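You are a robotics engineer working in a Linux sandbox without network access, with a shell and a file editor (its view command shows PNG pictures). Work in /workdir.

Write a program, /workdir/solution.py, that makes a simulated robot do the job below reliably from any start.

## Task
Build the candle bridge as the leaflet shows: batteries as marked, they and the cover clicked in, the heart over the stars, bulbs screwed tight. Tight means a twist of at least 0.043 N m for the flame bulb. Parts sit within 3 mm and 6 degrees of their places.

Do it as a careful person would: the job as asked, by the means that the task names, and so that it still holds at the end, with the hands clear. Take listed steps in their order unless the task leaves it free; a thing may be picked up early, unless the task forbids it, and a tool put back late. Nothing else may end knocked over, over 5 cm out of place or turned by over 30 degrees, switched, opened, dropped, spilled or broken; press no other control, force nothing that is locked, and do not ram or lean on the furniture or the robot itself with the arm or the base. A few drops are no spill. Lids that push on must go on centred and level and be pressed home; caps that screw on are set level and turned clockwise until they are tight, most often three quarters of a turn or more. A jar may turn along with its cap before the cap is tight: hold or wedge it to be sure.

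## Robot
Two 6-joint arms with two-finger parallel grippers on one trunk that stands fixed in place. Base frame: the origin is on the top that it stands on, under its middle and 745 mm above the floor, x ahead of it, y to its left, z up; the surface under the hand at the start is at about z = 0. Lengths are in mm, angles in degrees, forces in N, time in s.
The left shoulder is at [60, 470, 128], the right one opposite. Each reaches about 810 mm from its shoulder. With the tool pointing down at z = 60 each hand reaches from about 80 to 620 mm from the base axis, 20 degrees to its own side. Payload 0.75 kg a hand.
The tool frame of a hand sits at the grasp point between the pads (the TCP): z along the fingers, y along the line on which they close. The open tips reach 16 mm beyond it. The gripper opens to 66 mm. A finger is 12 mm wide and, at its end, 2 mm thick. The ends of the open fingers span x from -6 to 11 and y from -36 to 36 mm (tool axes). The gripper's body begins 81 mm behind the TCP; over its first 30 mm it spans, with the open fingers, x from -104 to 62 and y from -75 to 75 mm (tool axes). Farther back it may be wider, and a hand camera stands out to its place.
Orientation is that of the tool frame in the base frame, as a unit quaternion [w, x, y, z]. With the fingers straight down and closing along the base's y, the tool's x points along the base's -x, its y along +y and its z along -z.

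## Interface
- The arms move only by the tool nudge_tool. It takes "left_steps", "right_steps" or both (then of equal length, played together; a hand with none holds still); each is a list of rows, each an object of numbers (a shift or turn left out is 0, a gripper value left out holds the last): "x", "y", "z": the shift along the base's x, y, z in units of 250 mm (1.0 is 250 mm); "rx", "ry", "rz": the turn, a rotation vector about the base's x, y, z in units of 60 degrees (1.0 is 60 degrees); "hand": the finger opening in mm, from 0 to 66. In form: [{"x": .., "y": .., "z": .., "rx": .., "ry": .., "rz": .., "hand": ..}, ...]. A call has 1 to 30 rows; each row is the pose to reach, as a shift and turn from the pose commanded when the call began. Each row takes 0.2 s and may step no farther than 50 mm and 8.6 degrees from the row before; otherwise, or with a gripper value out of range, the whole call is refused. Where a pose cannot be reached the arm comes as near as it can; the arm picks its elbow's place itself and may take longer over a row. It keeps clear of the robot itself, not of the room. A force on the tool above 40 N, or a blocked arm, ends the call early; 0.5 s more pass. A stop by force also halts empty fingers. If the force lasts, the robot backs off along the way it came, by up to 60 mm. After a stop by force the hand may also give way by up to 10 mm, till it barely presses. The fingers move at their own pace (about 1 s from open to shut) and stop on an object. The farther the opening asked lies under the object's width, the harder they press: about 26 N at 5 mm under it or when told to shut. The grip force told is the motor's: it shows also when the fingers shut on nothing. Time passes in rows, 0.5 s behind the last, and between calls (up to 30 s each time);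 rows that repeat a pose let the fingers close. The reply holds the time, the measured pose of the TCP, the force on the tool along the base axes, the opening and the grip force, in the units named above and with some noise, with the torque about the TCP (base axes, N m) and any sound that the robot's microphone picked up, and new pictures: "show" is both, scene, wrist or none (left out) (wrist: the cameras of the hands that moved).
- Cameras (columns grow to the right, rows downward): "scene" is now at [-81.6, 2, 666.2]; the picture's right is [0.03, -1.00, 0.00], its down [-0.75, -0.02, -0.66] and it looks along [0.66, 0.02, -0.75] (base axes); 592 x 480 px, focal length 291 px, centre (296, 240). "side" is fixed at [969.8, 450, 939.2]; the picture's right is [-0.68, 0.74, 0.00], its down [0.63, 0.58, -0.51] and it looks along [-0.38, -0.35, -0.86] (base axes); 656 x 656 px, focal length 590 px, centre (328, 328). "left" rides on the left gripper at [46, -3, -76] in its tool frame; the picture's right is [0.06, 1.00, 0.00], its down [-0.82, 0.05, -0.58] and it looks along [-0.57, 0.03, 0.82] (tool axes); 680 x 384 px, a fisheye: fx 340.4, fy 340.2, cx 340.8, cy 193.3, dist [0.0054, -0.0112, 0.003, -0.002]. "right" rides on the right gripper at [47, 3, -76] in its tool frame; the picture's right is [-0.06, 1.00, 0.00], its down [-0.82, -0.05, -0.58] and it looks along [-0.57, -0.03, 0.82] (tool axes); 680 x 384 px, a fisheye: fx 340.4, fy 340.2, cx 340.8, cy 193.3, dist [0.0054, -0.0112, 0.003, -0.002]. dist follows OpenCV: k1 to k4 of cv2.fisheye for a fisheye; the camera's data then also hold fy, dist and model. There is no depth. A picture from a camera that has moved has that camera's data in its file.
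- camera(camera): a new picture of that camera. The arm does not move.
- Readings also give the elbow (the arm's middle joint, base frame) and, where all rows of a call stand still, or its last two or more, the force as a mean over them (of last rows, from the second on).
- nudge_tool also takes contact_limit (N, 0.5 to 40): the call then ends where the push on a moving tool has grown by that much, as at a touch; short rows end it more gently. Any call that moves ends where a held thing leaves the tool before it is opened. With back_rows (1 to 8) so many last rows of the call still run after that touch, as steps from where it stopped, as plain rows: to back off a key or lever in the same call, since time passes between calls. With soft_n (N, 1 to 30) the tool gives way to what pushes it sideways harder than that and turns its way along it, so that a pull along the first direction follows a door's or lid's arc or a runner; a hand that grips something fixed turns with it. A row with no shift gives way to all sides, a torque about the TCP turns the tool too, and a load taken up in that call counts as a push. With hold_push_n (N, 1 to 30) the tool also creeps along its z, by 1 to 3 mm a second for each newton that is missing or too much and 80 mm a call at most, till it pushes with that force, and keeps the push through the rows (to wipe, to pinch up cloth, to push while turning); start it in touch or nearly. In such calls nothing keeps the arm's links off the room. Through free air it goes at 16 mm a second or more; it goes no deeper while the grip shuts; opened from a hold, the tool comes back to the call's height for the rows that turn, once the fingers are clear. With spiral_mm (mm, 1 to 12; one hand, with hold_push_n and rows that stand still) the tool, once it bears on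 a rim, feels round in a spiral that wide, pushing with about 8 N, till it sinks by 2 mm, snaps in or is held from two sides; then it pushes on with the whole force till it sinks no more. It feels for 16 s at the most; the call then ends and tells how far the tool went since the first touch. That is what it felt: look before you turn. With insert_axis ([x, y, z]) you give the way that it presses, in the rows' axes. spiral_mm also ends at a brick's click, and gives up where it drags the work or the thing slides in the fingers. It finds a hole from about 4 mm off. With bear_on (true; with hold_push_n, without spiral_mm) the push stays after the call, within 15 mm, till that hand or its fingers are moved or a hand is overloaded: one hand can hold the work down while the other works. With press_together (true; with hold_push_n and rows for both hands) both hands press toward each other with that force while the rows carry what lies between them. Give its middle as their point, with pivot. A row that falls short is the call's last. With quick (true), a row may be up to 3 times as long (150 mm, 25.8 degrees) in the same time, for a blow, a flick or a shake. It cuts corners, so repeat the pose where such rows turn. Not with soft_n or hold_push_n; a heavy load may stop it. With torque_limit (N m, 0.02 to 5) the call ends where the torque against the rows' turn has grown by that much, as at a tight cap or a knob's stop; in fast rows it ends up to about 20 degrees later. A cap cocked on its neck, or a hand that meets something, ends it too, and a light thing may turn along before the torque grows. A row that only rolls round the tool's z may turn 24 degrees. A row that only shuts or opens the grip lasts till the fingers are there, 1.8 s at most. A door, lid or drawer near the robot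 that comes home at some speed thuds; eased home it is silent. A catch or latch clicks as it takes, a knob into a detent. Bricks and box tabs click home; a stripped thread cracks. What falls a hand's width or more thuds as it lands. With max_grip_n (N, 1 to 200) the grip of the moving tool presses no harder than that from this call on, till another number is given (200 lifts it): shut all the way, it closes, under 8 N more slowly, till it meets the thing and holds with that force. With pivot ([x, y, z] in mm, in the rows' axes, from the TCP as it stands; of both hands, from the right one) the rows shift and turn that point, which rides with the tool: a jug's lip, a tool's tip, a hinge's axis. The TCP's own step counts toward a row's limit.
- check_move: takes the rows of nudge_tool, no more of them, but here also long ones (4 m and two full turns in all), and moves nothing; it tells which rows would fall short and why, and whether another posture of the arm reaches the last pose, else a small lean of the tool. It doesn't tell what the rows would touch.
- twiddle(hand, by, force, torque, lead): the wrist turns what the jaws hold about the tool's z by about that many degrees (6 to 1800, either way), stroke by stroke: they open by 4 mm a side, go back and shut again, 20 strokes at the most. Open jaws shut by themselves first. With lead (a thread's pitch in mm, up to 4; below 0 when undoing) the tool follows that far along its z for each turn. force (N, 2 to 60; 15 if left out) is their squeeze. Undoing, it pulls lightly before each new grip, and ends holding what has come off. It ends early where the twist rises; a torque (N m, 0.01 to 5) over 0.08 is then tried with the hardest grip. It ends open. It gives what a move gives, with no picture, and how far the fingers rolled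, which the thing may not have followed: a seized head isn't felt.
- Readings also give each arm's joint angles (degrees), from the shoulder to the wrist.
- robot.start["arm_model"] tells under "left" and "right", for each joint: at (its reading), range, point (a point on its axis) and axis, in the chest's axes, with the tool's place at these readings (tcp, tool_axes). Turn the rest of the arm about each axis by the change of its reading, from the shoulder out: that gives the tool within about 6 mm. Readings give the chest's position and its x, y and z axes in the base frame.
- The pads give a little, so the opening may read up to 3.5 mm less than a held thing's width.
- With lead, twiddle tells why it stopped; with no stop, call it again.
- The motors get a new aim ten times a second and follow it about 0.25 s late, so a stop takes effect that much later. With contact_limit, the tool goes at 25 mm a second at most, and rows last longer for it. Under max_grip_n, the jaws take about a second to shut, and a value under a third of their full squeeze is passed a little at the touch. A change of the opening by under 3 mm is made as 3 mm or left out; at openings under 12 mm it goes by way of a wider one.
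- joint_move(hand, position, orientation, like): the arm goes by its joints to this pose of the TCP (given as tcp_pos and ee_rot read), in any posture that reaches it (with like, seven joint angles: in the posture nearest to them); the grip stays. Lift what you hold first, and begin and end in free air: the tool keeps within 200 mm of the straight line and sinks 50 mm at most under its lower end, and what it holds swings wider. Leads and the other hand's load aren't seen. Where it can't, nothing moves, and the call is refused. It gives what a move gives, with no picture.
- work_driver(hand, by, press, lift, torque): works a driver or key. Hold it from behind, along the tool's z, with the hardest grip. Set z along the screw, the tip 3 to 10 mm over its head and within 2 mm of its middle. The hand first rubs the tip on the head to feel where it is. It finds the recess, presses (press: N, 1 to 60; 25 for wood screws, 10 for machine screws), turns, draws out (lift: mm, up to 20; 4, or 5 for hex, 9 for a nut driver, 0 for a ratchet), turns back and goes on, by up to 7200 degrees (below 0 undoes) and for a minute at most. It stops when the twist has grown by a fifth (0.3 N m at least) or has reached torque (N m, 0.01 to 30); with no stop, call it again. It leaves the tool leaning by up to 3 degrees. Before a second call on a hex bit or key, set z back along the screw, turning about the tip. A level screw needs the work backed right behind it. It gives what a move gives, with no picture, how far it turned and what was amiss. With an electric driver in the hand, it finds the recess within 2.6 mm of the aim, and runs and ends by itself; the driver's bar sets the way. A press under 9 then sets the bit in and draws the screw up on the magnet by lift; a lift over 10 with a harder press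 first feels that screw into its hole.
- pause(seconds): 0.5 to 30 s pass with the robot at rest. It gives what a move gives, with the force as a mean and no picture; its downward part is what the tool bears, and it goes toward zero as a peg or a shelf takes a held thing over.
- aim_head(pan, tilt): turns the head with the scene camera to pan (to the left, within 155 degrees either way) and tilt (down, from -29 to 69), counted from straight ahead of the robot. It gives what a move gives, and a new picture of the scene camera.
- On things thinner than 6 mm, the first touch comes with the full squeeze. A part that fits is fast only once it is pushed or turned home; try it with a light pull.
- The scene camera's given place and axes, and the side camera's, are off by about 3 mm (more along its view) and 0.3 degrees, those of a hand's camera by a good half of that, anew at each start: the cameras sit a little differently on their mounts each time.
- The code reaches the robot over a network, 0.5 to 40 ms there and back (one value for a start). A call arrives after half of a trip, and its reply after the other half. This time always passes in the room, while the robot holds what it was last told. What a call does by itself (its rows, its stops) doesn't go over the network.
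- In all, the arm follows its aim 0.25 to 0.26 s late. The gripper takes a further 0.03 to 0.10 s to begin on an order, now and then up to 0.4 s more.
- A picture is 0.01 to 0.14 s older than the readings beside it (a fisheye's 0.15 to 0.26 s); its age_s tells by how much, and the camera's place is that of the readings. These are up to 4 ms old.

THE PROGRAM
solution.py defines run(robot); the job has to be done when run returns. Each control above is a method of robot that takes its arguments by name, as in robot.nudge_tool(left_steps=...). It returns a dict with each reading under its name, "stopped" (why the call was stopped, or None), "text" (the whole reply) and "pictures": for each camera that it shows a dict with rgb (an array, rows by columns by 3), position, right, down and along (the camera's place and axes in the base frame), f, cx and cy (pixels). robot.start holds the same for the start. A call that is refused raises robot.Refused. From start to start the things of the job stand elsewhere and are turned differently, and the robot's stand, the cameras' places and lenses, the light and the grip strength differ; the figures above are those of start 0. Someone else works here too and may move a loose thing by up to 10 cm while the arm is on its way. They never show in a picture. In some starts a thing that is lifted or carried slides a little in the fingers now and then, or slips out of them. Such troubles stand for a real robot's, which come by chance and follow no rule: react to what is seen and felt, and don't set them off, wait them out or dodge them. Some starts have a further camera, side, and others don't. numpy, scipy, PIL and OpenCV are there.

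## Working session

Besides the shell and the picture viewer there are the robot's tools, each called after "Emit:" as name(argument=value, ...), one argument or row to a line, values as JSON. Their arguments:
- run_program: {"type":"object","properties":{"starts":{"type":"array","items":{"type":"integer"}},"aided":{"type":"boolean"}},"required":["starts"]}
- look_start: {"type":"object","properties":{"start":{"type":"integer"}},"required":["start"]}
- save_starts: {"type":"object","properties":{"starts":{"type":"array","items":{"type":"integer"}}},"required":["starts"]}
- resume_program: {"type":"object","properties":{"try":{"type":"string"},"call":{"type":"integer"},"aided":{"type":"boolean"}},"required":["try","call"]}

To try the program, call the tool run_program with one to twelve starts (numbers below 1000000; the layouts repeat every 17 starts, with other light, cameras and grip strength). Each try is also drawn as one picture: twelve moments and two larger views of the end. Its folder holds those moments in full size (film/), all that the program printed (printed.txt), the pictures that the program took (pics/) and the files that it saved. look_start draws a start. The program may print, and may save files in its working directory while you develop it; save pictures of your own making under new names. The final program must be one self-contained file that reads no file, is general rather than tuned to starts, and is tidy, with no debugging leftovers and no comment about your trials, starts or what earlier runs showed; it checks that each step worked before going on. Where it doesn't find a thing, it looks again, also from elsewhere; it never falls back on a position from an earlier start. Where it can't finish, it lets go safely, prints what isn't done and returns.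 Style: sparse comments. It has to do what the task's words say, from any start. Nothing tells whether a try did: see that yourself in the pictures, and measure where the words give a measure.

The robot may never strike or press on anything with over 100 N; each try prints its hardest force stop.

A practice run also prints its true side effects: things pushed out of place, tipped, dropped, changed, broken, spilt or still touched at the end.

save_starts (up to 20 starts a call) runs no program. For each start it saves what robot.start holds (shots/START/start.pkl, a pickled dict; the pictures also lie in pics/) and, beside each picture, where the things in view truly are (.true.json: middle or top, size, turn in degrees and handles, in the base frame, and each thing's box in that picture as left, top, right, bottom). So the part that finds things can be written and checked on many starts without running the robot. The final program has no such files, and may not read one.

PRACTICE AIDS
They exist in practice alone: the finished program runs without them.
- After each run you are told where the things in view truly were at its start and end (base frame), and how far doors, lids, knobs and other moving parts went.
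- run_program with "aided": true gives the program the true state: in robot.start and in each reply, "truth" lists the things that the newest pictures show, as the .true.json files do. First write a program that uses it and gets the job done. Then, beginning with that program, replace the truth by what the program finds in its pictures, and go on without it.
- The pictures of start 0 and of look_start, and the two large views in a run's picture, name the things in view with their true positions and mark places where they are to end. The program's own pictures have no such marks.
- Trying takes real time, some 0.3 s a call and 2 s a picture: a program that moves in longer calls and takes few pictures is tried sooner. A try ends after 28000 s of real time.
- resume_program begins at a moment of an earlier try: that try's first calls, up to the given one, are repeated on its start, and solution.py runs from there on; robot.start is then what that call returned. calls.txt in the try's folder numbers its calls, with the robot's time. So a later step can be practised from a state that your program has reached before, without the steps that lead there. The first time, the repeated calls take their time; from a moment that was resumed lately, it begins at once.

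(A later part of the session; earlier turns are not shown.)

```bash
cd /workdir && cat src/35_find* src/40_arm* src/45_bench*
```

```text
# ---------------------------------------------------------------- finding things by colour

# For each thing: a colour, and the height, length and width of the patch that has it.
PATCHES = {'plinth': ('red', 30, 336, 90), 'tray': ('green', 8, 340, 250), 'leaflet': ('pale', 0, 188, 420),
           'battery': ('blue', 5, 36, 26), 'cover': ('grey', 3, 190, 60), 'arch': ('gold', 168, 16, 16),
           'ring': ('gold', 8, 34, 34), 'sleeve': ('white', 32, 30, 30), 'bulb': ('gold', 25, 24, 24)}


def coloured(log, name):
    """Which pixels (log R, G, B) have a thing's colour."""
    warm, yellow, light = log[..., 0] - log[..., 1], log[..., 1] - log[..., 2], log.mean(-1)
    return {'red': (warm > .48) & (yellow < .62 * warm),
            'green': (warm < .01) & (yellow > .08) & (yellow < .5),
            'blue': (warm < .04) & (yellow < -.04),
            'gold': (yellow > .6) & (warm < .8 * yellow),
            'grey': (abs(warm - .07) < .08) & (abs(yellow - .08) < .11) & (light > 3.7) & (light < 4.9),
            'pale': (abs(warm - .07) < .09) & (yellow < .28) & (yellow > .03),
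            'white': (abs(warm - .07) < .09) & (yellow < .28) & (yellow > .03) & (light > 4.6)}[name]


def scan(view, kind, yaws, xs, ys, count=1, cell=4.):
    """The level poses at which a thing's patch best covers its colour, each with how well it does."""
    colour, height, long, wide = PATCHES[kind]
    points = np.stack(np.meshgrid(np.arange(*xs, cell), np.arange(*ys, cell), [height]), -1)[:, :, 0]
    mask = coloured(view.sample(view.log, view.project(points)), colour)
    mask[mask] = view.clear(carry(inv(view.pose), points[mask]))
    r = int(np.hypot(long, wide) / 2 / cell) + 6
    grid = np.stack(np.meshgrid(*[np.arange(-r, r + 1) * cell] * 2), -1)
    scores = []
    for yaw in yaws:
        out = (abs(grid @ turn(Z * yaw)[:2, :2]) - (long / 2, wide / 2)).max(-1)
        kernel = (out < 0) / (out < 0).sum() - .25 * ((out >= 0) & (out < 20)) / ((out >= 0) & (out < 20)).sum()
        scores.append(cv2.filter2D(mask.astype(np.float32), -1, kernel, borderType=cv2.BORDER_CONSTANT))
    scores, found = np.array(scores), []
    for _ in range(count):
        k, *i = np.unravel_index(scores.argmax(), scores.shape)
        point = points[tuple(i)]
        found.append((flat(*point[:2], 0, yaws[k]), scores[k][tuple(i)]))
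        scores[:, np.linalg.norm(points - point, axis=-1) < wide] = 0
    return found


def contrast(view, mix, T, these, those):
    """How much more of a mix of colours some points of a thing show than others."""
    tints = []
    for points in (carry(T, these), carry(T, those)):
        points = points[view.clear(carry(inv(view.pose), points))]
        if not len(points):
            raise Trouble('a marking is hidden')
        tints.append(np.median(view.sample(view.log, view.project(points)[None])[0] @ MIXES[mix]))
    return tints[0] - tints[1]


def lattice(xs, ys, zs):
    return np.stack(np.meshgrid(xs, ys, zs), -1).reshape(-1, 3)
# ---------------------------------------------------------------- arms

UPPER, FORE, HAND, BEND, STRETCH = 305.85, 300., 199.9, 11.227, 600.
JOINT_LOW, JOINT_HIGH = np.array([-120, -70, 14, -170, 8, -171]), np.array([120, 68, 160, 170, 123, 171])
MOUNTS = {'left': at(46.6, -2.65, -76.1) @ turn([-28.06, -26.42, 83.62]),
          'right': at(46.9, 2.45, -76.3) @ turn([-26.9, -28.45, 90.22])}
WANDER = np.array([1.2, 1.2, 1.2, .3, .3, .3])
STILL = np.array([.025, .12, .12, .08, .08, .12])
SOFTNESS = np.array([0, 12., 14., 40., 40., 0]) / 1000
OPEN = 66.
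UPPER_ARM = upper_arm_shape()


def links(q):
    """Frames at the elbow, the wrist and the grasp point, from the shoulder."""
    elbow = turn(Z * q[0]) @ turn(Y * (q[1] + BEND)) @ at(z=UPPER)
    wrist = elbow @ turn(Y * (q[2] - BEND)) @ at(z=FORE)
    return elbow, wrist, wrist @ turn(Z * q[3]) @ turn(Y * q[4]) @ turn(Z * q[5]) @ at(z=HAND)


def joints(T):
    w = carry(T, -Z * HAND)
    d = np.clip(norm(w), 100, UPPER + FORE - .01)
    shoulder = angle_between(w, Z) - np.arccos((d * d + UPPER ** 2 - FORE ** 2) / (2 * d * UPPER)) / RAD - BEND
    elbow = 180 - np.arccos((UPPER ** 2 + FORE ** 2 - d * d) / (2 * UPPER * FORE)) / RAD + BEND
    M = (turn(Z * heading(w)) @ turn(Y * (shoulder + elbow))).T @ T
    return np.array([heading(w), shoulder, elbow, heading(M[:3, 2]), angle_between(M[:3, 2], Z),
                     heading((-M[2, 0], M[2, 1]))])


def jacobian(q):
    T = links(q)[2]
    return np.array([twist_between(T, links(q + d * 1e-3)[2]) * 1e3 for d in np.eye(6)]).T


def lag(q, way, weight=0.):
    """How far each joint's command must lead it, against weight and friction, when it moves that way."""
    elbow, wrist, tool = (pos(T) @ turn(Z * q[0])[:3, 0] for T in links(q))
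    out = (elbow + wrist) / 2
    up = np.array([.17, -.5, .05, .13, .12, .15])
    down = -np.array([.17, .9 + .003 * out, .85, .13, .3, .15])
    return (up + down) / 2 + way * (up - down) / 2 + weight * jacobian(q)[2] * SOFTNESS


def eased(distance, angle, step):
    """Shares of a move that eases in and out, one for each row."""
    n = int(np.ceil(1.5 * max(distance / step, angle / min(6., step / 2), 1)))
    s = np.arange(1, n + 1) / n
    return s * s * (3 - 2 * s)


def line(A, B, step=30.):
    w = twist_between(A, B)
    return [twisted(A, w * s) for s in eased(norm(w[:3]), norm(w[3:]), step)]


def skin(low, high, gap):
    """Points on the faces of a box."""
    grid = np.stack(np.meshgrid(*[np.linspace(a, b, int((b - a) / gap) + 2) for a, b in zip(low, high)]), -1)
    return grid[((grid == low) | (grid == high)).any(-1)]


BODY = [((-22, -76, -104), (22, 76, -78)), ((22, -13, -97), (63, 13, -75)), ((-106, -30, -148), (-30, 30, -100))]
BODY_POINTS = np.vstack([skin(*box, gap) for box, gap in zip(BODY, (13, 13, 20))])


def hand_shape(opening):
    s = finger_shape(opening).box((-38, -38, -240), (38, 38, -100))
    for box in BODY:
        s.box(*box)
    return s


def hand_points(opening):
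    """Points on the hull of the gripper, in the tool frame."""
    slices = np.vstack(finger_shape(opening).corners).reshape(-1, 2, 4, 3)
    rims = np.concatenate([slices, (slices + slices[:, :, [1, 3, 0, 2]]) / 2], 2)
    return np.vstack([BODY_POINTS, np.linspace(rims[:, 0], rims[:, 1], 3, endpoint=False).reshape(-1, 3)])


class Arm:
    """One arm. Poses given to it and taken from it are true ones: it learns its own errors from its camera."""

    def __init__(self, robot, side):
        self.robot, self.side = robot, side
        start = robot.start
        self.base = at(*np.add(start['arm_model'][side]['point'][1], np.round(start['chest position'])))
        self.mirror = np.array([-1, 1, 1, -1, 1, -1]) if side == 'left' else np.ones(6)
        # Joint offsets, the camera's place on its mount, and a twist for what these leave unexplained nearby.
        self.errors = np.zeros(18)
        self.covariance = np.diag(np.r_[1.5, 1.2, 1.5, 3, 2.5, 2.5, 1.6, 1.6, 1.6, .15, .15, .15, WANDER] ** 2)
        self.q = self.command = self.held = self.dropped = self.stopped = self.view = None
        self.span, self.snapped = 0., False
        self.take(start)
        self.rest()

    # ---- state

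    def take(self, reply):
        w, x, y, z = reply[self.side + '_ee_rot']
        T = at(*reply[self.side + '_tcp_pos'])
        T[:3, :3] = Rotation.from_quat([x, y, z, w]).as_matrix()
        q = np.delete(reply[self.side + '_joint angles'], 2) * self.mirror
        sureness = np.array([.5, .5, .5, .9, .9, .9])
        J, miss = jacobian(q) * sureness[:, None], twist_between(self.base @ links(q)[2], T) * sureness
        q = q + np.linalg.solve(J.T @ J + np.eye(6), J.T @ miss)
        if self.q is not None:
            w = twist_between(links(self.q)[2], links(q)[2])
            keep = np.r_[np.ones(12), np.full(6, np.exp(-(norm(w[:3]) + 2 * norm(w[3:])) / 400))]
            self.errors *= keep
            self.covariance *= np.outer(keep, keep)
            self.covariance[12:, 12:] += np.diag(WANDER ** 2 * (1.01 - keep[12:] ** 2))
        self.q, self.reply, self.opening = q, reply, reply[self.side + '_opening']
        self.snapped |= any(sound in str(reply.get('heard')) for sound in ('snap', 'click'))

    def _tool(self, errors):
        return twisted(self.base @ links(self.q + errors[:6])[2], errors[12:])

    def _camera(self, errors):
        return self._tool(errors) @ twisted(MOUNTS[self.side], errors[6:12])

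    @property
    def pose(self):
        return self._tool(self.errors)

    @property
    def mount(self):
        return twisted(MOUNTS[self.side], self.errors[6:12])

    @property
    def weight(self):
        return self.held.weight if self.held else 0.

    @property
    def twist(self):
        """The torque with which the roll joint turns clockwise, its own friction included."""
        return -float(self.pose[:3, 2] @ self.reply[self.side + '_torque'])

    def bearing(self, point):
        return heading(point - pos(self.base))

    def joints_for(self, T):
        return joints(inv(self.base) @ twisted(T, -self.errors[12:])) - self.errors[:6]

    def stretch(self, T):
        """The distance from shoulder to wrist, as the motors would read it, or in truth if that is more."""
        true = norm(carry(T, -Z * HAND) - pos(self.base))
        return max(true, norm(pos(links(self.joints_for(T))[1])))

    def reaches(self, T, spare=0.):
        q, play = self.joints_for(T), max(-spare / 2, 0)
        return (self.stretch(T) <= STRETCH - spare
                and bool(np.all((q > JOINT_LOW - play) & (q < JOINT_HIGH + play))))

    def within(self, T, spare=6.):
        """T, drawn toward the shoulder and turned as far as the joints require."""
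        for _ in range(6):
            over = self.stretch(T) - STRETCH + spare
            if over > 0:
                T = shifted(T, unit((pos(self.base) - carry(T, -Z * HAND)) * (1, 1, 0)) * (over + .5))
        q = self.joints_for(T)
        return T @ inv(links(q)[2]) @ links(np.clip(q, JOINT_LOW + 1, JOINT_HIGH - 1))[2]

    def hull(self, T, opening=None, load=True):
        """Centres and radii of balls that stand for the forearm, the gripper and what it holds."""
        elbow, wrist, _ = (pos(self.base @ frame) for frame in links(joints(inv(self.base) @ T)))
        arm = np.vstack([np.linspace(elbow, wrist, 8), np.linspace(wrist, carry(T, -Z * 135), 3)[1:]])
        hand = hand_points(self.opening if opening is None else opening)
        if self.held and load:
            hand = np.vstack([hand, carry(self.held.place, np.vstack(self.held.shape.corners))])
        return np.vstack([arm, carry(T, hand)]), np.r_[np.full(len(arm), 38.), np.zeros(len(hand))]

    def elbow_room(self, T, points):
        q = joints(inv(self.base) @ T)
        return UPPER_ARM.gap(carry(inv(self.base @ turn(Z * q[0]) @ turn(Y * q[1])), points)).min()

    # ---- seeing

    def look(self):
        picture = self.robot.camera(camera=self.side)['pictures'][self.side]
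        view = View(picture)
        view.pose, self.view = self._camera(self.errors), view
        view.blocker = Shape().add(finger_shape(self.opening), inv(self.mount))
        view.slopes_of_camera = np.array([twist_between(view.pose, self._camera(self.errors + d * 1e-3)) * 1e3
                                          for d in np.eye(18)]).T
        J = view.slopes_of_camera
        view.doubt = np.linalg.cholesky(J @ self.covariance @ J.T + np.diag([.2, .2, .2, .06, .06, .06]) ** 2)
        return view

    def learn(self, fit):
        """Takes in what a fit has shown about the camera's pose."""
        view = fit.view
        after = np.linalg.inv(np.eye(len(fit.z)) + fit.information)[:6, :6]
        gain = self.covariance @ view.slopes_of_camera.T @ np.linalg.inv(view.doubt.T)
        self.errors = self.errors + gain @ fit.z[:6]
        self.covariance = self.covariance - gain @ (np.eye(6) - after) @ gain.T
        view.pose, view.doubt = self._camera(self.errors), np.zeros((6, 0))
        return view.pose @ inv(fit.camera) @ fit.pose

    def find_fingertips(self):
        """Measures where the camera sits on the hand, from the open fingers in its picture."""
        view = self.look()
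        view.pose, view.blocker = self.mount, Shape()
        view.doubt = np.linalg.cholesky(self.covariance[6:12, 6:12])
        fit = Fit(view, fingertip_shape(self.opening), np.eye(4), np.zeros((6, 0)))
        if fit.good(.75):
            view.slopes_of_camera = np.eye(18)[6:12]
            self.learn(fit)

    # ---- moving

    def _rows(self, commands, hand):
        rows, last = [], self.command
        for command in commands:
            w = twist_between(last, command)
            n = int(np.ceil(max(norm(w[:3]) / 48, norm(w[3:]) / 8.3, 1e-6)))
            rows += [twisted(last, w * (k + 1) / n) for k in range(n)]
            last = command
        for i in range(0, len(rows), 20 if len(rows) > 30 else 30):
            part = rows[i:i + (20 if len(rows) > 30 else 30)]
            steps = [dict(zip(('x', 'y', 'z', 'rx', 'ry', 'rz'),
                              map(float, twist_between(self.command, row) / (250, 250, 250, 60, 60, 60))))
                     for row in part]
            yield part[-1], [dict(step, hand=float(hand)) for step in steps] if hand is not None else steps

    def _lead(self, q, way):
        return self.base @ links(q + lag(q, way, self.weight))[2]

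    def rest(self):
        """Lets the arm rest where it is, with no push. This also makes its command known again."""
        self.command = self._lead(self.q, 0)
        x, y, z, w = Rotation.from_matrix(self.command[:3, :3]).as_quat().tolist()
        self.take(self.robot.joint_move(hand=self.side, position=pos(self.command).tolist(), orientation=[w, x, y, z],
                                        like=list(self.reply[self.side + '_joint angles'])))

    def send(self, commands, hand=None, **options):
        """Plays raw commands; tells whether they ran to their end."""
        for end, steps in self._rows(commands, hand):
            self.take(self.robot.nudge_tool(**{self.side + '_steps': steps}, **options))
            self.stopped = self.reply['stopped']
            if self.stopped:
                self.rest()
            else:
                self.command = end
            if hand is None and self.held and (self.opening < self.span - 3 or 'left the' in (self.stopped or '')):
                self.dropped = self.let_go()
                raise Trouble(f'the {self.dropped.kind} slipped out')
            if self.stopped:
                return False
        return True

    def follow(self, poses):
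        """Passes through the poses, one a row, each joint led by its lag; the move may end in touch."""
        commands, last, way = [], self.q, np.zeros(6)
        for q in map(self.joints_for, poses):
            moves = abs(q - last) > STILL
            way, last = np.where(moves, np.sign(q - last), way), np.where(moves, q, last)
            commands.append(self._lead(q, way))
        return self.send(commands + commands[-1:] * 2)

    def glide(self, goal, step):
        return self.follow(line(self.pose, goal, step))

    def go(self, goal, step=30.):
        """A straight move through free air."""
        if not self.glide(goal, step):
            raise Trouble(f'the {self.side} arm was stopped on its way')

    def swing(self, A, B, step):
        """Poses from A to B with all joints turning evenly."""
        a, b = (joints(inv(self.base) @ T) for T in (A, B))
        return [self.base @ links(a + s * (b - a))[2] for s in eased(norm(pos(B) - pos(A)), abs(b - a).max(), step)]

    def settle(self, T, across=.4, upright=1.5, tries=10):
        """Homes in on T through free air; joints that are in place are left idle in their play."""
        goal = self.joints_for(T)
        for _ in range(tries):
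            miss = twist_between(self.pose, T)
            if norm(miss[:2]) < across and abs(miss[2]) < upright and norm(miss[3:]) < across + .15:
                return True
            need = goal - self.q
            way = np.sign(need) * (abs(need) > STILL)
            lead = joints(inv(self.base) @ self.command) - self.q
            edge = lag(goal, .85 * way, self.weight)
            lead = edge + way * np.clip(way * (lead - edge), 0, .5)
            if not self.send([self.base @ links(np.where(way, goal, self.q) + lead)[2]] * 3):
                raise Trouble(f'the {self.side} arm was stopped on its way')
        return False

    def bear(self, T, force, rows=3):
        """Pushes straight down with about that force from T, or falls through to where the push is spent."""
        q = self.joints_for(T)
        way = np.sign(np.linalg.lstsq(jacobian(q), -np.eye(6)[2], rcond=None)[0]) * (0, 1, 1, 0, 1, 0)
        goal = self.base @ links(q + lag(q, way, self.weight - force))[2]
        return self.send(line(self.command, goal, 8.) + [goal] * rows)

    def roll(self, angle):
        """Turns the last joint alone, clockwise for a hand that points down."""
        parts = int(abs(angle) // 90) + 1
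        return self.send([self.command @ turn(Z * angle * min(k + 1, parts) / parts) for k in range(parts + 1)])

    def fingers(self, opening, **options):
        self.send([self.command] * 3, opening, **options)

    def let_go(self):
        thing, self.held = self.held, None
        thing.put(None, thing.pose)
        return thing
# ---------------------------------------------------------------- the bench: what is where, and how to get there

TIPS = at(-2.5, 0, -17)
TILTS = range(0, 46, 2)
SHEET_RIM = np.linspace(SHEET, np.roll(SHEET, 1, 0), 40).reshape(-1, 3)
WEIGHTS = {'plinth': 4.5, 'battery': .7, 'cover': .4, 'arch': 1.6}
RESTS = {'battery': 13., 'cover': 4., 'arch': 18.5}


class Thing:
    """A thing lies free, or rides at its place on a host: another thing or an arm."""

    def __init__(self, kind, shape, pose):
        self.kind, self.shape, self.weight = kind, shape, WEIGHTS.get(kind, 0.)
        self.host, self.place, self.origin, self.doubt = None, pose, pose, 6.

    @property
    def pose(self):
        return self.place if self.host is None else self.host.pose @ self.place

    def put(self, host, place, doubt=3.):
        self.host, self.place, self.doubt = host, place, doubt

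    def part_of(self, other):
        return self is other or isinstance(self.host, Thing) and self.host.part_of(other)


def vantage(arm, eye, target):
    """The tool's pose that puts its camera at a point, looking at another."""
    T = downward(heading(target - eye), angle_between(target - eye, -Z) - 35)
    return shifted(T, eye - pos(T @ arm.mount))


class Bench:
    def __init__(self, robot):
        self.robot = robot
        self.arms = self.left, self.right = Arm(robot, 'left'), Arm(robot, 'right')
        self.things, self.trays, self.leaflet = [], [], None

    def add(self, kind, shape, pose):
        self.things.append(Thing(kind, shape, pose))
        return self.things[-1]

    def other(self, arm):
        return self.right if arm is self.left else self.left

    # ---- getting about

    def obstacles(self, arm, skip, points, within):
        """The solids near some points, but for the arm's own and the skipped things."""
        room, other = Shape(), self.other(arm)
        if other not in skip:
            room.add(hand_shape(other.opening), other.pose)
        for thing in self.things:
            radius = np.linalg.norm(np.vstack(thing.shape.corners), axis=1).max()
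            near = np.linalg.norm(points - pos(thing.pose), axis=1).min() < radius + within
            if near and thing not in skip and thing is not arm.held:
                room.add(thing.shape, thing.pose, edges=False)
        return room

    def clearance(self, arm, poses, skip=(), opening=None, load=True):
        hulls = [arm.hull(T, opening, load) for T in poses]
        room = self.obstacles(arm, skip, np.vstack([points[::3] for points, _ in hulls]), 70)
        room.box((-2000, -2000, -50), (2000, 2000, -4))
        gaps = [(room.gap(points) - radii).min() for points, radii in hulls]
        if self.leaflet and self.leaflet not in skip:
            gaps = np.minimum(gaps, [arm.elbow_room(T, carry(self.leaflet.pose, SHEET_RIM)) for T in poses])
        return np.array(gaps)

    def tucked(self, arm, T, spare=6.):
        """T, drawn in until the arm reaches it with its elbow clear of the leaflet."""
        for more in range(0, 40, 4):
            pose = arm.within(T, spare + more)
            if not self.leaflet or arm.elbow_room(pose, carry(self.leaflet.pose, SHEET_RIM)) > 8:
                break
        return pose

    def choose(self, arm, options, poses, skip=(), opening=None, ease=20, load=False):
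        """The first option for which the arm reaches all of poses(option) with ease and keeps clear."""
        gaps = {}
        for spare, margin in ((ease, 6), (14, 6), (8, 4), (2, 1)):
            for i, option in enumerate(options):
                if all(arm.reaches(T, spare) for T in poses(option)):
                    if i not in gaps:
                        gaps[i] = self.clearance(arm, poses(option), skip, opening, load).min()
                    if gaps[i] >= margin:
                        return option
        raise Trouble(f'the {arm.side} arm finds no posture for it')

    def route(self, arm, goal, margin=22.):
        """A clear way to the goal: direct, or else up, across and down."""
        start = arm.pose
        ends = self.clearance(arm, [start, goal])
        best = -np.inf, None
        for height in (0, *np.arange(min(start[2, 3], goal[2, 3]) + 30, 420, 30)):
            a, b = (self.tucked(arm, up(T, height - T[2, 3])) if height > T[2, 3] else T for T in (start, goal))
            poses = arm.swing(a, b, 45)
            poses = (line(start, a, 30) if a is not start else []) + poses + (line(b, goal, 30) if b is not goal else [])
            if not all(arm.reaches(T, -4) for T in poses):
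                continue
            near = [np.array([norm(pos(T) - pos(end)) for T in poses]) for end in (start, goal)]
            need = np.minimum(np.minimum(ends[0] - 1 + .15 * near[0], ends[1] - 1 + .15 * near[1]), margin)
            spare = (self.clearance(arm, poses) - need).min()
            if spare > best[0]:
                best = spare, poses
            if spare >= 0:
                break
        if best[0] < -margin / 2:
            raise Trouble(f'no clear way for the {arm.side} arm')
        return best[1]

    def travel(self, arm, goal):
        if not arm.follow(self.route(arm, goal)):
            raise Trouble(f'the {arm.side} arm was stopped on its way')

    def home(self, arm):
        return at(310, arm.base[1, 3] * 1.08, 300) @ downward(0)

    def park(self, arm):
        if norm(pos(arm.pose) - pos(self.home(arm))) > 30:
            self.travel(arm, self.home(arm))

    # ---- seeing

    def whole(self, thing):
        """The shape of a thing with all that rides on it."""
        shape = Shape()
        for part in self.things:
            if part.part_of(thing):
                shape.add(part.shape, inv(thing.pose) @ part.pose)
        return shape

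    def fit(self, arm, view, shape, pose, give, skip, **options):
        """Fits a shape, minding what else stands in the camera's way."""
        own = view.blocker
        sights = np.linspace(pos(view.pose), pos(pose), 6)
        view.blocker = Shape().add(own).add(self.obstacles(arm, skip, sights, 60), inv(view.pose), edges=False)
        fit = Fit(view, shape, pose, give, **options)
        view.blocker = own
        return fit

    def sight(self, arm, thing, view=None, least=.45):
        """Fits a free thing in the arm's picture; updates its pose and the arm's calibration."""
        view = view or arm.look()
        fit = self.fit(arm, view, self.whole(thing), thing.pose, slack(thing.doubt, .2, .05, thing.doubt / 3),
                       [part for part in self.things if part.part_of(thing)])
        if not fit.good(least, 20):
            return None
        thing.put(None, arm.learn(fit) if fit.k else fit.pose)
        return fit

    def need(self, arm, thing, view=None, least=.45):
        fit = self.sight(arm, thing, view, least)
        if fit is None:
            raise Trouble(f'the {thing.kind} is not where it was')
        return fit
```

```bash
cd /workdir && cat src/50_job*
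```

```text
# ---------------------------------------------------------------- handling

PINCH = np.array([2.5, 0, 12])
PUSHES = (4, 8, 12, 16, 20, 24, 28)
SURE = .62
# For each large thing: its possible headings, and where on the bench to seek it.
LARGE = {'plinth': (range(0, 180, 4), (230, 720), (-620, 620)),
         'left tray': (range(-44, 46, 3), (230, 720), (100, 700)),
         'right tray': (range(-44, 46, 3), (230, 720), (-700, 0)),
         'leaflet': (range(-20, 21, 2), (0, 330), (-420, 420))}


def leaning(T, lean):
    """A tool pose, leant toward one of its fingers."""
    return T @ at(*PINCH) @ turn(X * lean) @ at(*-PINCH)


class Hands(Bench):
    def head_view(self, pan=0., tilt=48.):
        return View(self.robot.aim_head(pan=pan, tilt=tilt)['pictures']['scene'])

    def spot(self, kind, shape, view=None):
        """Finds one of the large things with the head camera."""
        for aim in ((0, 48), (0, 40), (15, 55), (-15, 55)):
            view = view or self.head_view(*aim)
            (T, cover), = scan(view, kind.split()[-1], *LARGE[kind])
            fit = Fit(view, shape, T @ at(x=94 * (kind == 'leaflet')), slack(10, 0, 0, 3))
            if cover > .3 and fit.good(.4):
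                return fit.pose
            view = None
        raise Trouble(f'the {kind} is not in sight')

    def face(self, arm, T, eye, target):
        """Brings the camera of an open hand to a point of the frame T, looking at another."""
        pose = self.tucked(arm, vantage(arm, carry(T, eye), carry(T, target)))
        if norm(twist_between(arm.pose, pose)) > 8:
            self.travel(arm, pose)
        if arm.opening < OPEN - 3:
            arm.fingers(OPEN)

    def overlook(self, arm, point, head, away=85.):
        """Holds the open hand over a point."""
        def pose(option):
            return at(*point) @ downward(*option[:2]) @ TIPS @ at(z=-away - option[2])
        options = [(head + swerve, tilt, more) for more in (0, 40, 80) for swerve in (0, -25, 25, arm.bearing(point) - head)
                   for tilt in TILTS[::2]]
        self.travel(arm, pose(self.choose(arm, options, lambda option: [pose(option)], opening=OPEN)))
        if arm.opening < OPEN - 3:
            arm.fingers(OPEN)

    def locate(self, arm, thing, head):
        for last in (False, True):
            top = carry(thing.pose, np.vstack(thing.shape.corners))[:, 2].max()
            self.overlook(arm, np.r_[pos(thing.pose)[:2], top], head, 70)
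            if (self.need if last else self.sight)(arm, thing, least=SURE):
                return
            self.search(arm, thing)

    def resting(self, thing, T):
        """The pose of a thing that stands on the bench or a tray at that place."""
        trays = [np.all(abs(pos(inv(tray.pose) @ T)[:2]) < (TRAY_LONG / 2, TRAY_WIDE / 2)) for tray in self.trays]
        return flat(*pos(T)[:2], TRAY_Z * any(trays) + RESTS.get(thing.kind, 0), yaw_of(T))

    def search(self, arm, thing):
        """Looks all round for a thing that is not where it was."""
        if thing.kind in LARGE:
            for each in self.arms:
                self.park(each)
            found = self.spot(thing.kind, self.whole(thing))
            thing.put(None, found @ turn(Z * 180 * (abs(wrap(yaw_of(found) - yaw_of(thing.pose))) > 90)), 6.)
            return
        last = pos(thing.pose) * (1, 1, 0)
        lookouts = lattice((330, 460, 590), np.arange(-70, 600, 130) * np.sign(arm.base[1, 3]), [0])
        for point in [last, *sorted(lookouts, key=lambda point: norm(point - last))]:
            try:
                self.overlook(arm, point + Z * (70 + 130 * (thing.kind == 'arch')), arm.bearing(point), 120)
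            except Trouble:
                continue
            found = self.recognise(arm, thing, point)
            if found is not None:
                thing.put(None, found, 6.)
                return
        raise Trouble(f'the {thing.kind} is nowhere to be seen')

    def recognise(self, arm, thing, point):
        """The pose of a small thing, if the arm's picture shows it somewhere round a point."""
        view = arm.look()
        view.blocker.add(self.obstacles(arm, [thing], point[None], 400), inv(view.pose), edges=False)
        yaws = yaw_of(thing.pose) + np.arange(-90, 90, 10 if thing.kind in ('battery', 'cover') else 90)[1:]
        twins = [pos(other.pose) for other in self.things if other.kind == thing.kind and other is not thing]
        fits = []
        for T, cover in scan(view, thing.kind, yaws, point[0] + (-200, 200), point[1] + (-240, 240), 5):
            for way in (0, 180) if thing.kind == 'battery' else (0,):
                if cover > .12:
                    fits.append(Fit(view, thing.shape, self.resting(thing, T @ turn(Z * way)), slack(10, .5, .1, 10)))
        fits = [fit for fit in fits if fit.good(SURE) and all(norm(pos(fit.pose) - twin) > 15 for twin in twins)]
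        return max(fits, key=lambda fit: fit.share).pose if fits else None

    def grasp(self, arm, thing, hold, opening, width, away, squeeze=200, lean=0.):
        """Takes a thing; hold(pose) gives the tool's pose for it."""
        def aim(away=0.):
            return leaning(hold(thing.pose), lean) @ at(z=-away)
        self.travel(arm, aim(away))
        self.need(arm, thing, least=SURE)
        arm.fingers(opening)
        arm.settle(aim(away), 1., 3.)
        arm.go(aim(4), 12.)
        arm.settle(aim(), .6, 1.2, tries=6)
        arm.fingers(0, max_grip_n=squeeze)
        if not width - 4.5 < arm.opening < width + 2 + abs(lean) / 3:
            raise Trouble(f'missed the {thing.kind}')
        # The jaws centre and square the thing; what remains of the miss is a slide and a turn between them.
        miss = inv(arm.pose) @ hold(thing.pose)
        slide = np.r_[carry(miss, PINCH) - PINCH, rotvec(miss)] * (1, 0, 1, 0, 1, 0)
        thing.origin = thing.pose
        thing.put(arm, twisted(inv(hold(thing.pose)) @ thing.pose, slide, PINCH))
        arm.held, arm.span = thing, arm.opening

    def play(self, arm, sizes=(2, .5, 2, 2, 3, 1.5)):
        """The twists that the held thing may take in the fingers."""
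        T = arm.pose
        return lever(pos(arm.held.pose) - carry(T, PINCH)) @ np.kron(np.eye(2), T[:3, :3]) @ np.diag(sizes)

    def inspect(self, arm):
        """A picture in which it is measured how the held thing sits in the fingers."""
        view, thing = arm.look(), arm.held
        fit = Fit(view, thing.shape, thing.pose, self.play(arm), camera=False)
        if not fit.good(SURE):
            wider = Fit(view, thing.shape, thing.pose, 3 * self.play(arm), camera=False)
            fit = wider if wider.share > fit.share + .08 else fit
        if not fit.good(.45, 10):
            raise Trouble(f'the {thing.kind} sits badly in the fingers')
        thing.place = inv(arm.pose) @ fit.pose
        view.blocker.add(thing.shape, inv(view.pose) @ fit.pose, edges=False)
        return view

    def release(self, arm, opening, host, place):
        arm.rest()
        arm.let_go().put(host, place)
        arm.fingers(opening)

    def press(self, arm, goal, forces=PUSHES, low=-np.inf):
        """Pushes down ever harder until something snaps, or the hand stalls below a height."""
        for force in forces:
            height = arm.pose[2, 3]
            if arm.snapped or not arm.bear(up(goal, height - goal[2, 3]), force):
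                return
            if height - 1 < arm.pose[2, 3] < low:
                return

    def tamp(self, arm, point, head, opening, forces, skip):
        """Presses on a point with the tips of the empty fingers."""
        def pose(tilt, height=0.):
            return at(*point) @ at(z=height) @ downward(head, tilt) @ at(-2.5 - min(tilt / 2, 4.5), 0, -17)
        tilt = self.choose(arm, TILTS, lambda t: [pose(t, z) for z in (0, 30)], skip, opening)
        self.travel(arm, pose(tilt, 30))
        arm.fingers(opening)
        arm.go(pose(tilt, 14), 8.)
        arm.settle(pose(tilt, 12), .7, 2.)
        arm.glide(pose(tilt), 4.)
        self.press(arm, pose(tilt), forces)
        arm.rest()
        arm.go(pose(tilt, 30), 8.)

    def withdraw(self, arm):
        """Rises until the hand and its load are clear."""
        arm.rest()
        for _ in range(4):
            if self.clearance(arm, [arm.pose], [self.leaflet])[0] > 18:
                break
            arm.glide(self.tucked(arm, up(arm.pose, 24), 2), 8.)

    def recover(self):
        for thing in self.things:
            thing.doubt = max(thing.doubt, 8.)
        for arm in self.arms:
            if arm.dropped:
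                thing, arm.dropped = arm.dropped, None
                thing.put(None, self.resting(thing, thing.pose), 8.)
            if not arm.held and arm.opening < 45:
                arm.fingers(max(arm.opening, arm.span) + 6)
            self.withdraw(arm)

    def set_back(self, arm):
        """Returns what a hand holds to where it was taken from, and clears the hand."""
        if not arm.held and arm.opening < 45:
            arm.fingers(max(arm.opening, arm.span) + 6)
        self.withdraw(arm)
        if arm.held:
            thing = arm.held
            goal = thing.origin @ inv(thing.place)
            self.travel(arm, self.tucked(arm, up(goal, 30)))
            arm.glide(goal, 5.)
            self.release(arm, arm.span + 12, None, thing.origin)
            self.withdraw(arm)
        self.park(arm)
```

```bash
cd /workdir && sed -n 1,300p src/60_steps.py
```

```text
# ---------------------------------------------------------------- the job

ORDER = (4, 0, 3, 1, 2)
PECKS = [(0, 0), (0, 0), (1, 0), (-1, 0), (0, 1), (0, -1), (1, 1), (-1, -1), (1, -1), (-1, 1)]
LEAFLET_SHIFT, THREAD = 40., 1080.
# Places for the left camera, in the plinth's frame.
BEFORE, BESIDE, NEARER = (150, -170, 230), (255, -48, 248), (60, -135, 215)
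# For each part that goes on a post: grip height and reach, opening, width, squeeze, the height at which it sits on
# its step, and the depths at which it may be let go.
DRESSING = {'ring': (1.5, TIPS, 48, 36, 15, 0, (62, 50, 35, 22, 12)),
            'sleeve': (40, TIPS, 38, 21.8, 15, RING_FLOOR, (62, 50, 35)),
            'bulb': (BELLY, at(z=-10), 34, 19.4, 10, POST_TALL - LOOSE_DEPTH, (LOOSE_DEPTH + 1,))}


def by_wall(T, side, tilt):
    """The tool's pose for holding the plinth by a long wall of its bay."""
    return level(T) @ at(0, 33.1 * side, 35) @ downward(180, tilt) @ at(-2.5)


def tilt_of(place):
    """The tilt at which a hand holds a round part upright."""
    return np.degrees(np.arctan2(-place[0, 2], -place[2, 2]))


class Job(Hands):
    def __init__(self, robot):
        super().__init__(robot)
        self.plinth = self.cover = self.arch = self.marks = self.stars_outward = None
        self.cells, self.parts = [], {}
        self.turned, self.twists = dict.fromkeys(ORDER, 0.), {arm.side: [] for arm in self.arms}

    def survey(self):
        for arm in self.arms:
            arm.go(arm.within(up(arm.pose, max(0, 330 - arm.pose[2, 3]))))
            arm.go(self.home(arm), 45.)
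            arm.find_fingertips()
        view = self.head_view()
        self.things = []
        self.plinth, *self.trays, self.leaflet = (
            self.add(kind, shape, self.spot(kind, shape, view)) for kind, shape in (
                ('plinth', plinth_shape()), ('left tray', tray_shape()), ('right tray', tray_shape()),
                ('leaflet', leaflet_shape())))
        left, right = (tray.pose for tray in self.trays)
        self.cells = [self.add('battery', cell_shape(), right @ flat(x, 74, TRAY_Z + RESTS['battery'], 90))
                      for x in (-25, 45, 115)]
        self.cover = self.add('cover', cover_shape(), right @ flat(0, -10, TRAY_Z + RESTS['cover'], 180))
        self.arch = self.add('arch', arch_shape(), right @ flat(0, -86.5, TRAY_Z + RESTS['arch'], 180))
        rows = ('ring', ring_shape(), -75), ('sleeve', sleeve_shape(), 0), ('bulb', bulb_shape(), 75)
        self.parts = {kind: {i: self.add(kind, shape, left @ at(64 * (n - 2), y, TRAY_Z)) for n, i in enumerate(ORDER)}
                      for kind, shape, y in rows}

    # ---- making room

    def strain(self, berth, leaflet):
        """How far the hands would have to tilt for a plinth there, against what each step can bear."""
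        rim = carry(leaflet, SHEET_RIM)

        def tilt(arm, x, heights, head=None):
            point = carry(berth, (x, 0, 0))
            for angle in range(0, 60, 2):
                T = at(*point) @ downward(arm.bearing(point) if head is None else head, angle) @ TIPS
                if all(arm.reaches(up(T, z), 10) and arm.elbow_room(up(T, z), rim) > 8 for z in heights):
                    return angle
            return 60
        tops = ARCH_Z + np.array(STEPS) + POST_TALL
        shares = [tilt(self.right, SEATS[2], (15, 50), 90) / 34, tilt(self.right, 0, (130, 158), 90) / 26]
        shares += [tilt(self.left, POSTS[i], (tops[i] - 15, tops[i] + 50), -78) / most for i, most in ((0, 27), (1, 32))]
        shares += [min(tilt(arm, POSTS[i], [tops[i] + 7]) for arm in self.arms) / 10 for i in (1, 2)]
        return np.linalg.norm(shares, 4)

    def berth(self, leaflet):
        """The least strain, and the pose along the leaflet's foot and between the trays at which the plinth has it."""
        room = Shape().add(tray_shape(), self.trays[0].pose).add(tray_shape(), self.trays[1].pose)
        outline = skin((-168, -38, 1), (168, 38, 12), 12)
        poses = [leaflet @ flat(38 + 13, y - leaflet[1, 3], 0, 90) for y in range(-120, 160, 5)]
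        poses = [T for T in poses if room.gap(carry(T, outline)).min() > 10][::2]
        if not poses:
            raise Trouble('no room for the plinth')
        return min(((self.strain(T, leaflet), T) for T in poses), key=lambda pair: pair[0])

    def make_room(self):
        """Where the leaflet stands in the way of an arm, slides it a little toward the middle."""
        leaflet, origin = self.leaflet, self.leaflet.origin
        side = np.sign(origin[1, 3] - 45)
        if self.berth(origin)[0] < self.berth(origin @ at(y=-side * LEAFLET_SHIFT))[0] + .12:
            return
        arm = self.left if side > 0 else self.right
        for _ in range(3):
            self.park(arm)
            leaflet.put(None, self.spot('leaflet', leaflet.shape))
            rest = LEAFLET_SHIFT + side * (inv(origin) @ leaflet.pose)[1, 3]
            if -5 < rest < 12:
                return
            self.face(arm, leaflet.pose, (90, side * 90, 400), (-173, -side * 6, 0))
            # The sheet is too poor a gauge for the arm to keep what it learns from it.
            calibration = arm.errors, arm.covariance.copy()
            self.sight(arm, leaflet)
            hold = leaflet.pose @ at(SHEET[2, 0], side * 70, SHEET[2, 2]) @ turn(-Y * 30) @ downward(-side * 90)
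            hold = hold @ at(z=20) @ TIPS
            self.travel(arm, hold @ at(z=-55))
            arm.go(hold, 12.)
            arm.settle(hold, 1., 2.)
            arm.fingers(0, max_grip_n=12)
            arm.glide(shifted(hold, leaflet.pose[:3, 1] * -side * rest), 5.)
            arm.fingers(50)
            leaflet.put(None, leaflet.pose @ at(y=-side * rest))
            arm.go(arm.pose @ at(z=-55), 15.)
            arm.errors, arm.covariance = calibration
        raise Trouble('the leaflet did not slide')

    def carry_plinth(self):
        """Brings the plinth to where both hands reach all of it."""
        arm, plinth = self.left, self.plinth
        berth = self.berth(self.leaflet.pose)[1]

        def lifts(tilt):
            return [up(by_wall(T, -1, tilt), z) for T in (plinth.pose, berth) for z in (0, 25)]
        for _ in range(5):
            if arm.held is not plinth:
                self.locate(arm, plinth, yaw_of(plinth.pose) - 180)
                miss = twist_between(berth, plinth.pose)
                if norm(miss[:2]) < 9 and abs(miss[5]) < 3:
                    return
                if not any(all(arm.reaches(T, 40) for T in lifts(tilt)) for tilt in TILTS[:15]):
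                    self.draw_plinth(berth @ at(y=-70))
                    continue
                tilt = self.choose(arm, TILTS, lifts, [plinth], 26, ease=40)
                self.grasp(arm, plinth, lambda T: by_wall(T, -1, tilt), 26, 9.8, 35)
                arm.go(up(arm.pose, 24), 6.)
            self.inspect(arm)
            arm.go(up(berth, 24) @ inv(plinth.place), 12.)
            self.inspect(arm)
            arm.glide(berth @ inv(plinth.place), 6.)
            self.leave_plinth(berth)
        raise Trouble('the plinth is off its berth')

    def draw_plinth(self, goal):
        """Slides the plinth by the near wall of its bay, when it is too far off to be lifted."""
        arm, plinth = self.left, self.plinth
        options = [(tilt, lean) for lean in (0, 8, -8, 16, -16) for tilt in TILTS[:18]]
        tilt, lean = self.choose(arm, options, lambda o: [leaning(by_wall(T, 1, o[0]), o[1]) for T in (plinth.pose, goal)],
                                 [plinth], 26, ease=35)
        self.grasp(arm, plinth, lambda T: by_wall(T, 1, tilt), 26, 9.8, 35, 10, lean)
        arm.glide(up(leaning(by_wall(goal, 1, tilt), lean), 2), 8.)
        self.leave_plinth(plinth.pose)

    def leave_plinth(self, T):
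        self.release(self.left, 26, None, flat(*pos(T)[:2], 0, yaw_of(T)))
        self.plinth.doubt = 6.
        self.left.go(self.left.pose @ at(z=-40), 15.)

    def read_plinth(self):
        """Sees which way each battery is marked, and on which side the stars are."""
        arm, plinth = self.left, self.plinth
        self.face(arm, plinth.pose, (0, -100, 190), (0, 90, 0))
        view, end = arm.look(), lattice((14, 17, 20), range(-6, 7, 2), [8])
        self.need(arm, plinth, view, SURE)
        blues = [contrast(view, BLUE, plinth.pose @ at(x), end * (-1, 1, 1), end) for x in SEATS]
        if min(map(abs, blues)) < .08:
            raise Trouble('the marks are unclear')
        self.marks = [0 if blue > 0 else 180 for blue in blues]
        plinth.shape = plinth_shape(self.marks)
        stars = lattice(np.arange(-2, 3) * 33.3, [-38], (19, 21))
        self.stars_outward = contrast(view, RED, plinth.pose, stars + X * 16.6, stars) > .12
        self.park(arm)

    # ---- batteries, cover and arch

    def posture(self, thing, place, hold, height, skip, opening):
        """The hold with which the right hand can both take a thing and bring it to its place."""
        arm = self.right
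        holds = [partial(hold, spin=spin, tilt=way * tilt)
                 for spin, way in ((0, 1), (180, -1), (180, 1), (0, -1)) for tilt in TILTS]
        holds = [hold for hold in holds if all(arm.reaches(hold(thing.pose) @ at(z=-d), 4) for d in (0, 45))]
        return self.choose(arm, holds, lambda hold: [up(hold(self.plinth.pose @ place), z) for z in (0, height)],
                           skip, opening)

    def offset(self, arm, thing, view=None):
        """How a part is seen to lie from its place on the plinth, as a twist; None if it does not show there."""
        if view is None:
            view = arm.look()
            self.need(arm, self.plinth, view)
        for rise in (3, 25):
            fit = self.fit(arm, view, thing.shape, up(thing.pose, rise - 3), slack(1.2, rise, 2, .5), [thing], camera=False)
            if fit.good(.5, 12):
                return twist_between(thing.pose, fit.pose)
        return None

    def fit_cell(self, cell, seat):
        arm, plinth = self.right, self.plinth
        place = flat(SEATS[seat], 0, SEAT_Z, self.marks[seat])

        def hold(T, spin, tilt):
            # A shallow grip keeps the fingers off the walls of the bay.
            return level(T) @ downward(spin, tilt) @ at(-2.5, 0, -11.5 - .1 * abs(tilt))

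        def goal():
            return plinth.pose @ place @ inv(cell.place)
        if cell.host is None:
            self.locate(arm, cell, yaw_of(cell.pose))
            end = lattice((15, 17, 19), (-4, 0, 4), [12.5])
            if contrast(arm.view, LIGHT, cell.pose, end, end * (-1, 1, 1) - 13.5 * X) < 0:
                cell.put(None, cell.pose @ flat(-13.5, 0, 0, 180))
                raise Trouble('the battery lies the other way round')
            self.grasp(arm, cell, self.posture(cell, place, hold, 34, [plinth, *self.cells], 26), 42, 26, 35)
            arm.go(up(arm.pose, 35), 15.)
        if cell.host is arm:
            self.travel(arm, arm.within(up(goal(), 35) @ at(z=-45)))
            self.need(arm, plinth, self.inspect(arm))
            arm.go(up(goal(), 36), 15.)
            self.need(arm, plinth, self.inspect(arm))
            arm.settle(up(goal(), 30))
            arm.snapped = False
            arm.glide(up(goal(), 6), 6.)
            self.press(arm, goal(), low=goal()[2, 3] + 5)
            if not arm.snapped and cell.pose[2, 3] > SEAT_Z + 6.5:
                raise Trouble('the battery did not enter its clips')
            self.release(arm, 29, plinth, place)
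            arm.go(arm.pose @ at(z=-45), 10.)
        for x in (0, 14, -14):
            if not arm.snapped:
                self.tamp(arm, carry(cell.pose, (x, 0, 12)), yaw_of(plinth.pose), 12, PUSHES, [plinth, *self.cells])
        miss = self.offset(arm, cell)
        if not arm.snapped and (miss is None or miss[2] > 1):
            raise Trouble('the battery did not click in')

    def observe(self, stand):
        self.face(self.left, self.plinth.pose, stand, (20, 0, PLINTH_TOP))

    def watch(self, give):
        """Measures with the left camera how the right hand's load lies to the plinth; returns the doubt that is left."""
        eye, thing, plinth = self.left, self.right.held, self.plinth
        view = eye.look()
        host = self.fit(eye, view, self.whole(plinth), plinth.pose, slack(2., .2, .05, .5),
                        [part for part in self.things if part.part_of(plinth)])
        if not host.good(.45, 40):
            raise Trouble('the plinth is not where it was')
        view.pose = plinth.pose @ inv(host.pose) @ host.camera
        sight = pos(thing.pose) - pos(view.pose)
        blur = np.c_[lever(pos(thing.pose) - pos(plinth.pose)) @ host.spread(), np.r_[.008 * sight, 0, 0, 0]]
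        fit = self.fit(eye, view, thing.shape, thing.pose, np.c_[give, blur], [thing], camera=False)
        if not fit.good(SURE, 30):
            give = np.diag([6., 6., 6., 4., 4., 4.])
            fit = self.fit(eye, view, thing.shape, thing.pose, np.c_[give, blur], [thing], camera=False)
        if not fit.good(.45, 30):
            raise Trouble(f'the {thing.kind} sits badly in the fingers')
        thing.place = inv(self.right.pose) @ twisted(thing.pose, give @ fit.z[:6])
        left = give @ np.linalg.inv(fit.information + np.eye(len(fit.z)))[:6, :6] @ give.T
        return np.linalg.cholesky(left + np.diag([.4, .4, .4, .15, .15, .15]) ** 2)

    def bring(self, place, height, stand):
        """Posts the left camera at a stand, then carries the right hand's load over its place."""
        self.observe(stand)
        self.plinth.doubt = 6.
        self.need(self.left, self.plinth)
        self.travel(self.right, up(self.plinth.pose @ place, height) @ inv(self.right.held.place))

    def align(self, place, height, stands):
        """Hovers with the right hand's load over its place on the plinth, guided by the left camera."""
        arm, thing = self.right, self.right.held

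        def goal():
            return self.plinth.pose @ place @ inv(thing.place)
        give = np.diag([2.5, 2.5, 2.5, 1.5, 1.5, 1.5])
        for stand in stands:
            self.observe(stand)
            give = self.watch(give)
        for _ in range(3):
            miss = twist_between(arm.pose, up(goal(), height))
            arm.go(up(goal(), height), 6.)
            arm.settle(up(goal(), height), .3)
            if norm(miss[:2]) < 1.5 and abs(miss[5]) < .5:
                break
            give = self.watch(give)
        return goal()

    def fit_cover(self):
        arm, plinth, cover = self.right, self.plinth, self.cover
        place = at(z=PLINTH_TOP)

        def by_tab(T, spin, tilt):
            return level(T) @ at(z=5.5) @ downward(spin, tilt) @ TIPS
        if cover.host is None:
            cover.shape = cover_shape()
            self.locate(arm, cover, yaw_of(cover.pose))
            hold = self.posture(cover, place, by_tab, 24, [plinth, *self.cells], 12)
            lean = self.choose(arm, (0, -6, 6, -9, 9, -12, 12, -15, 15),
                               lambda a: [leaning(hold(cover.pose), a) @ at(z=-d) for d in (0, 30)], [cover], 30)
            self.grasp(arm, cover, hold, 30, 12, 30, lean=lean)
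            cover.shape = cover_shape(ANY)
            arm.go(arm.pose @ at(z=-40), 15.)
        if cover.host is arm:
            self.bring(place, 22, BEFORE)
            goal = self.align(place, 12, [BEFORE, BESIDE])
            arm.snapped = False
            arm.glide(up(goal, 3), 4.)
            self.press(arm, goal, (2, *PUSHES))
            if not arm.snapped:
                raise Trouble('the cover did not click in')
            self.release(arm, 30, plinth, place)
```

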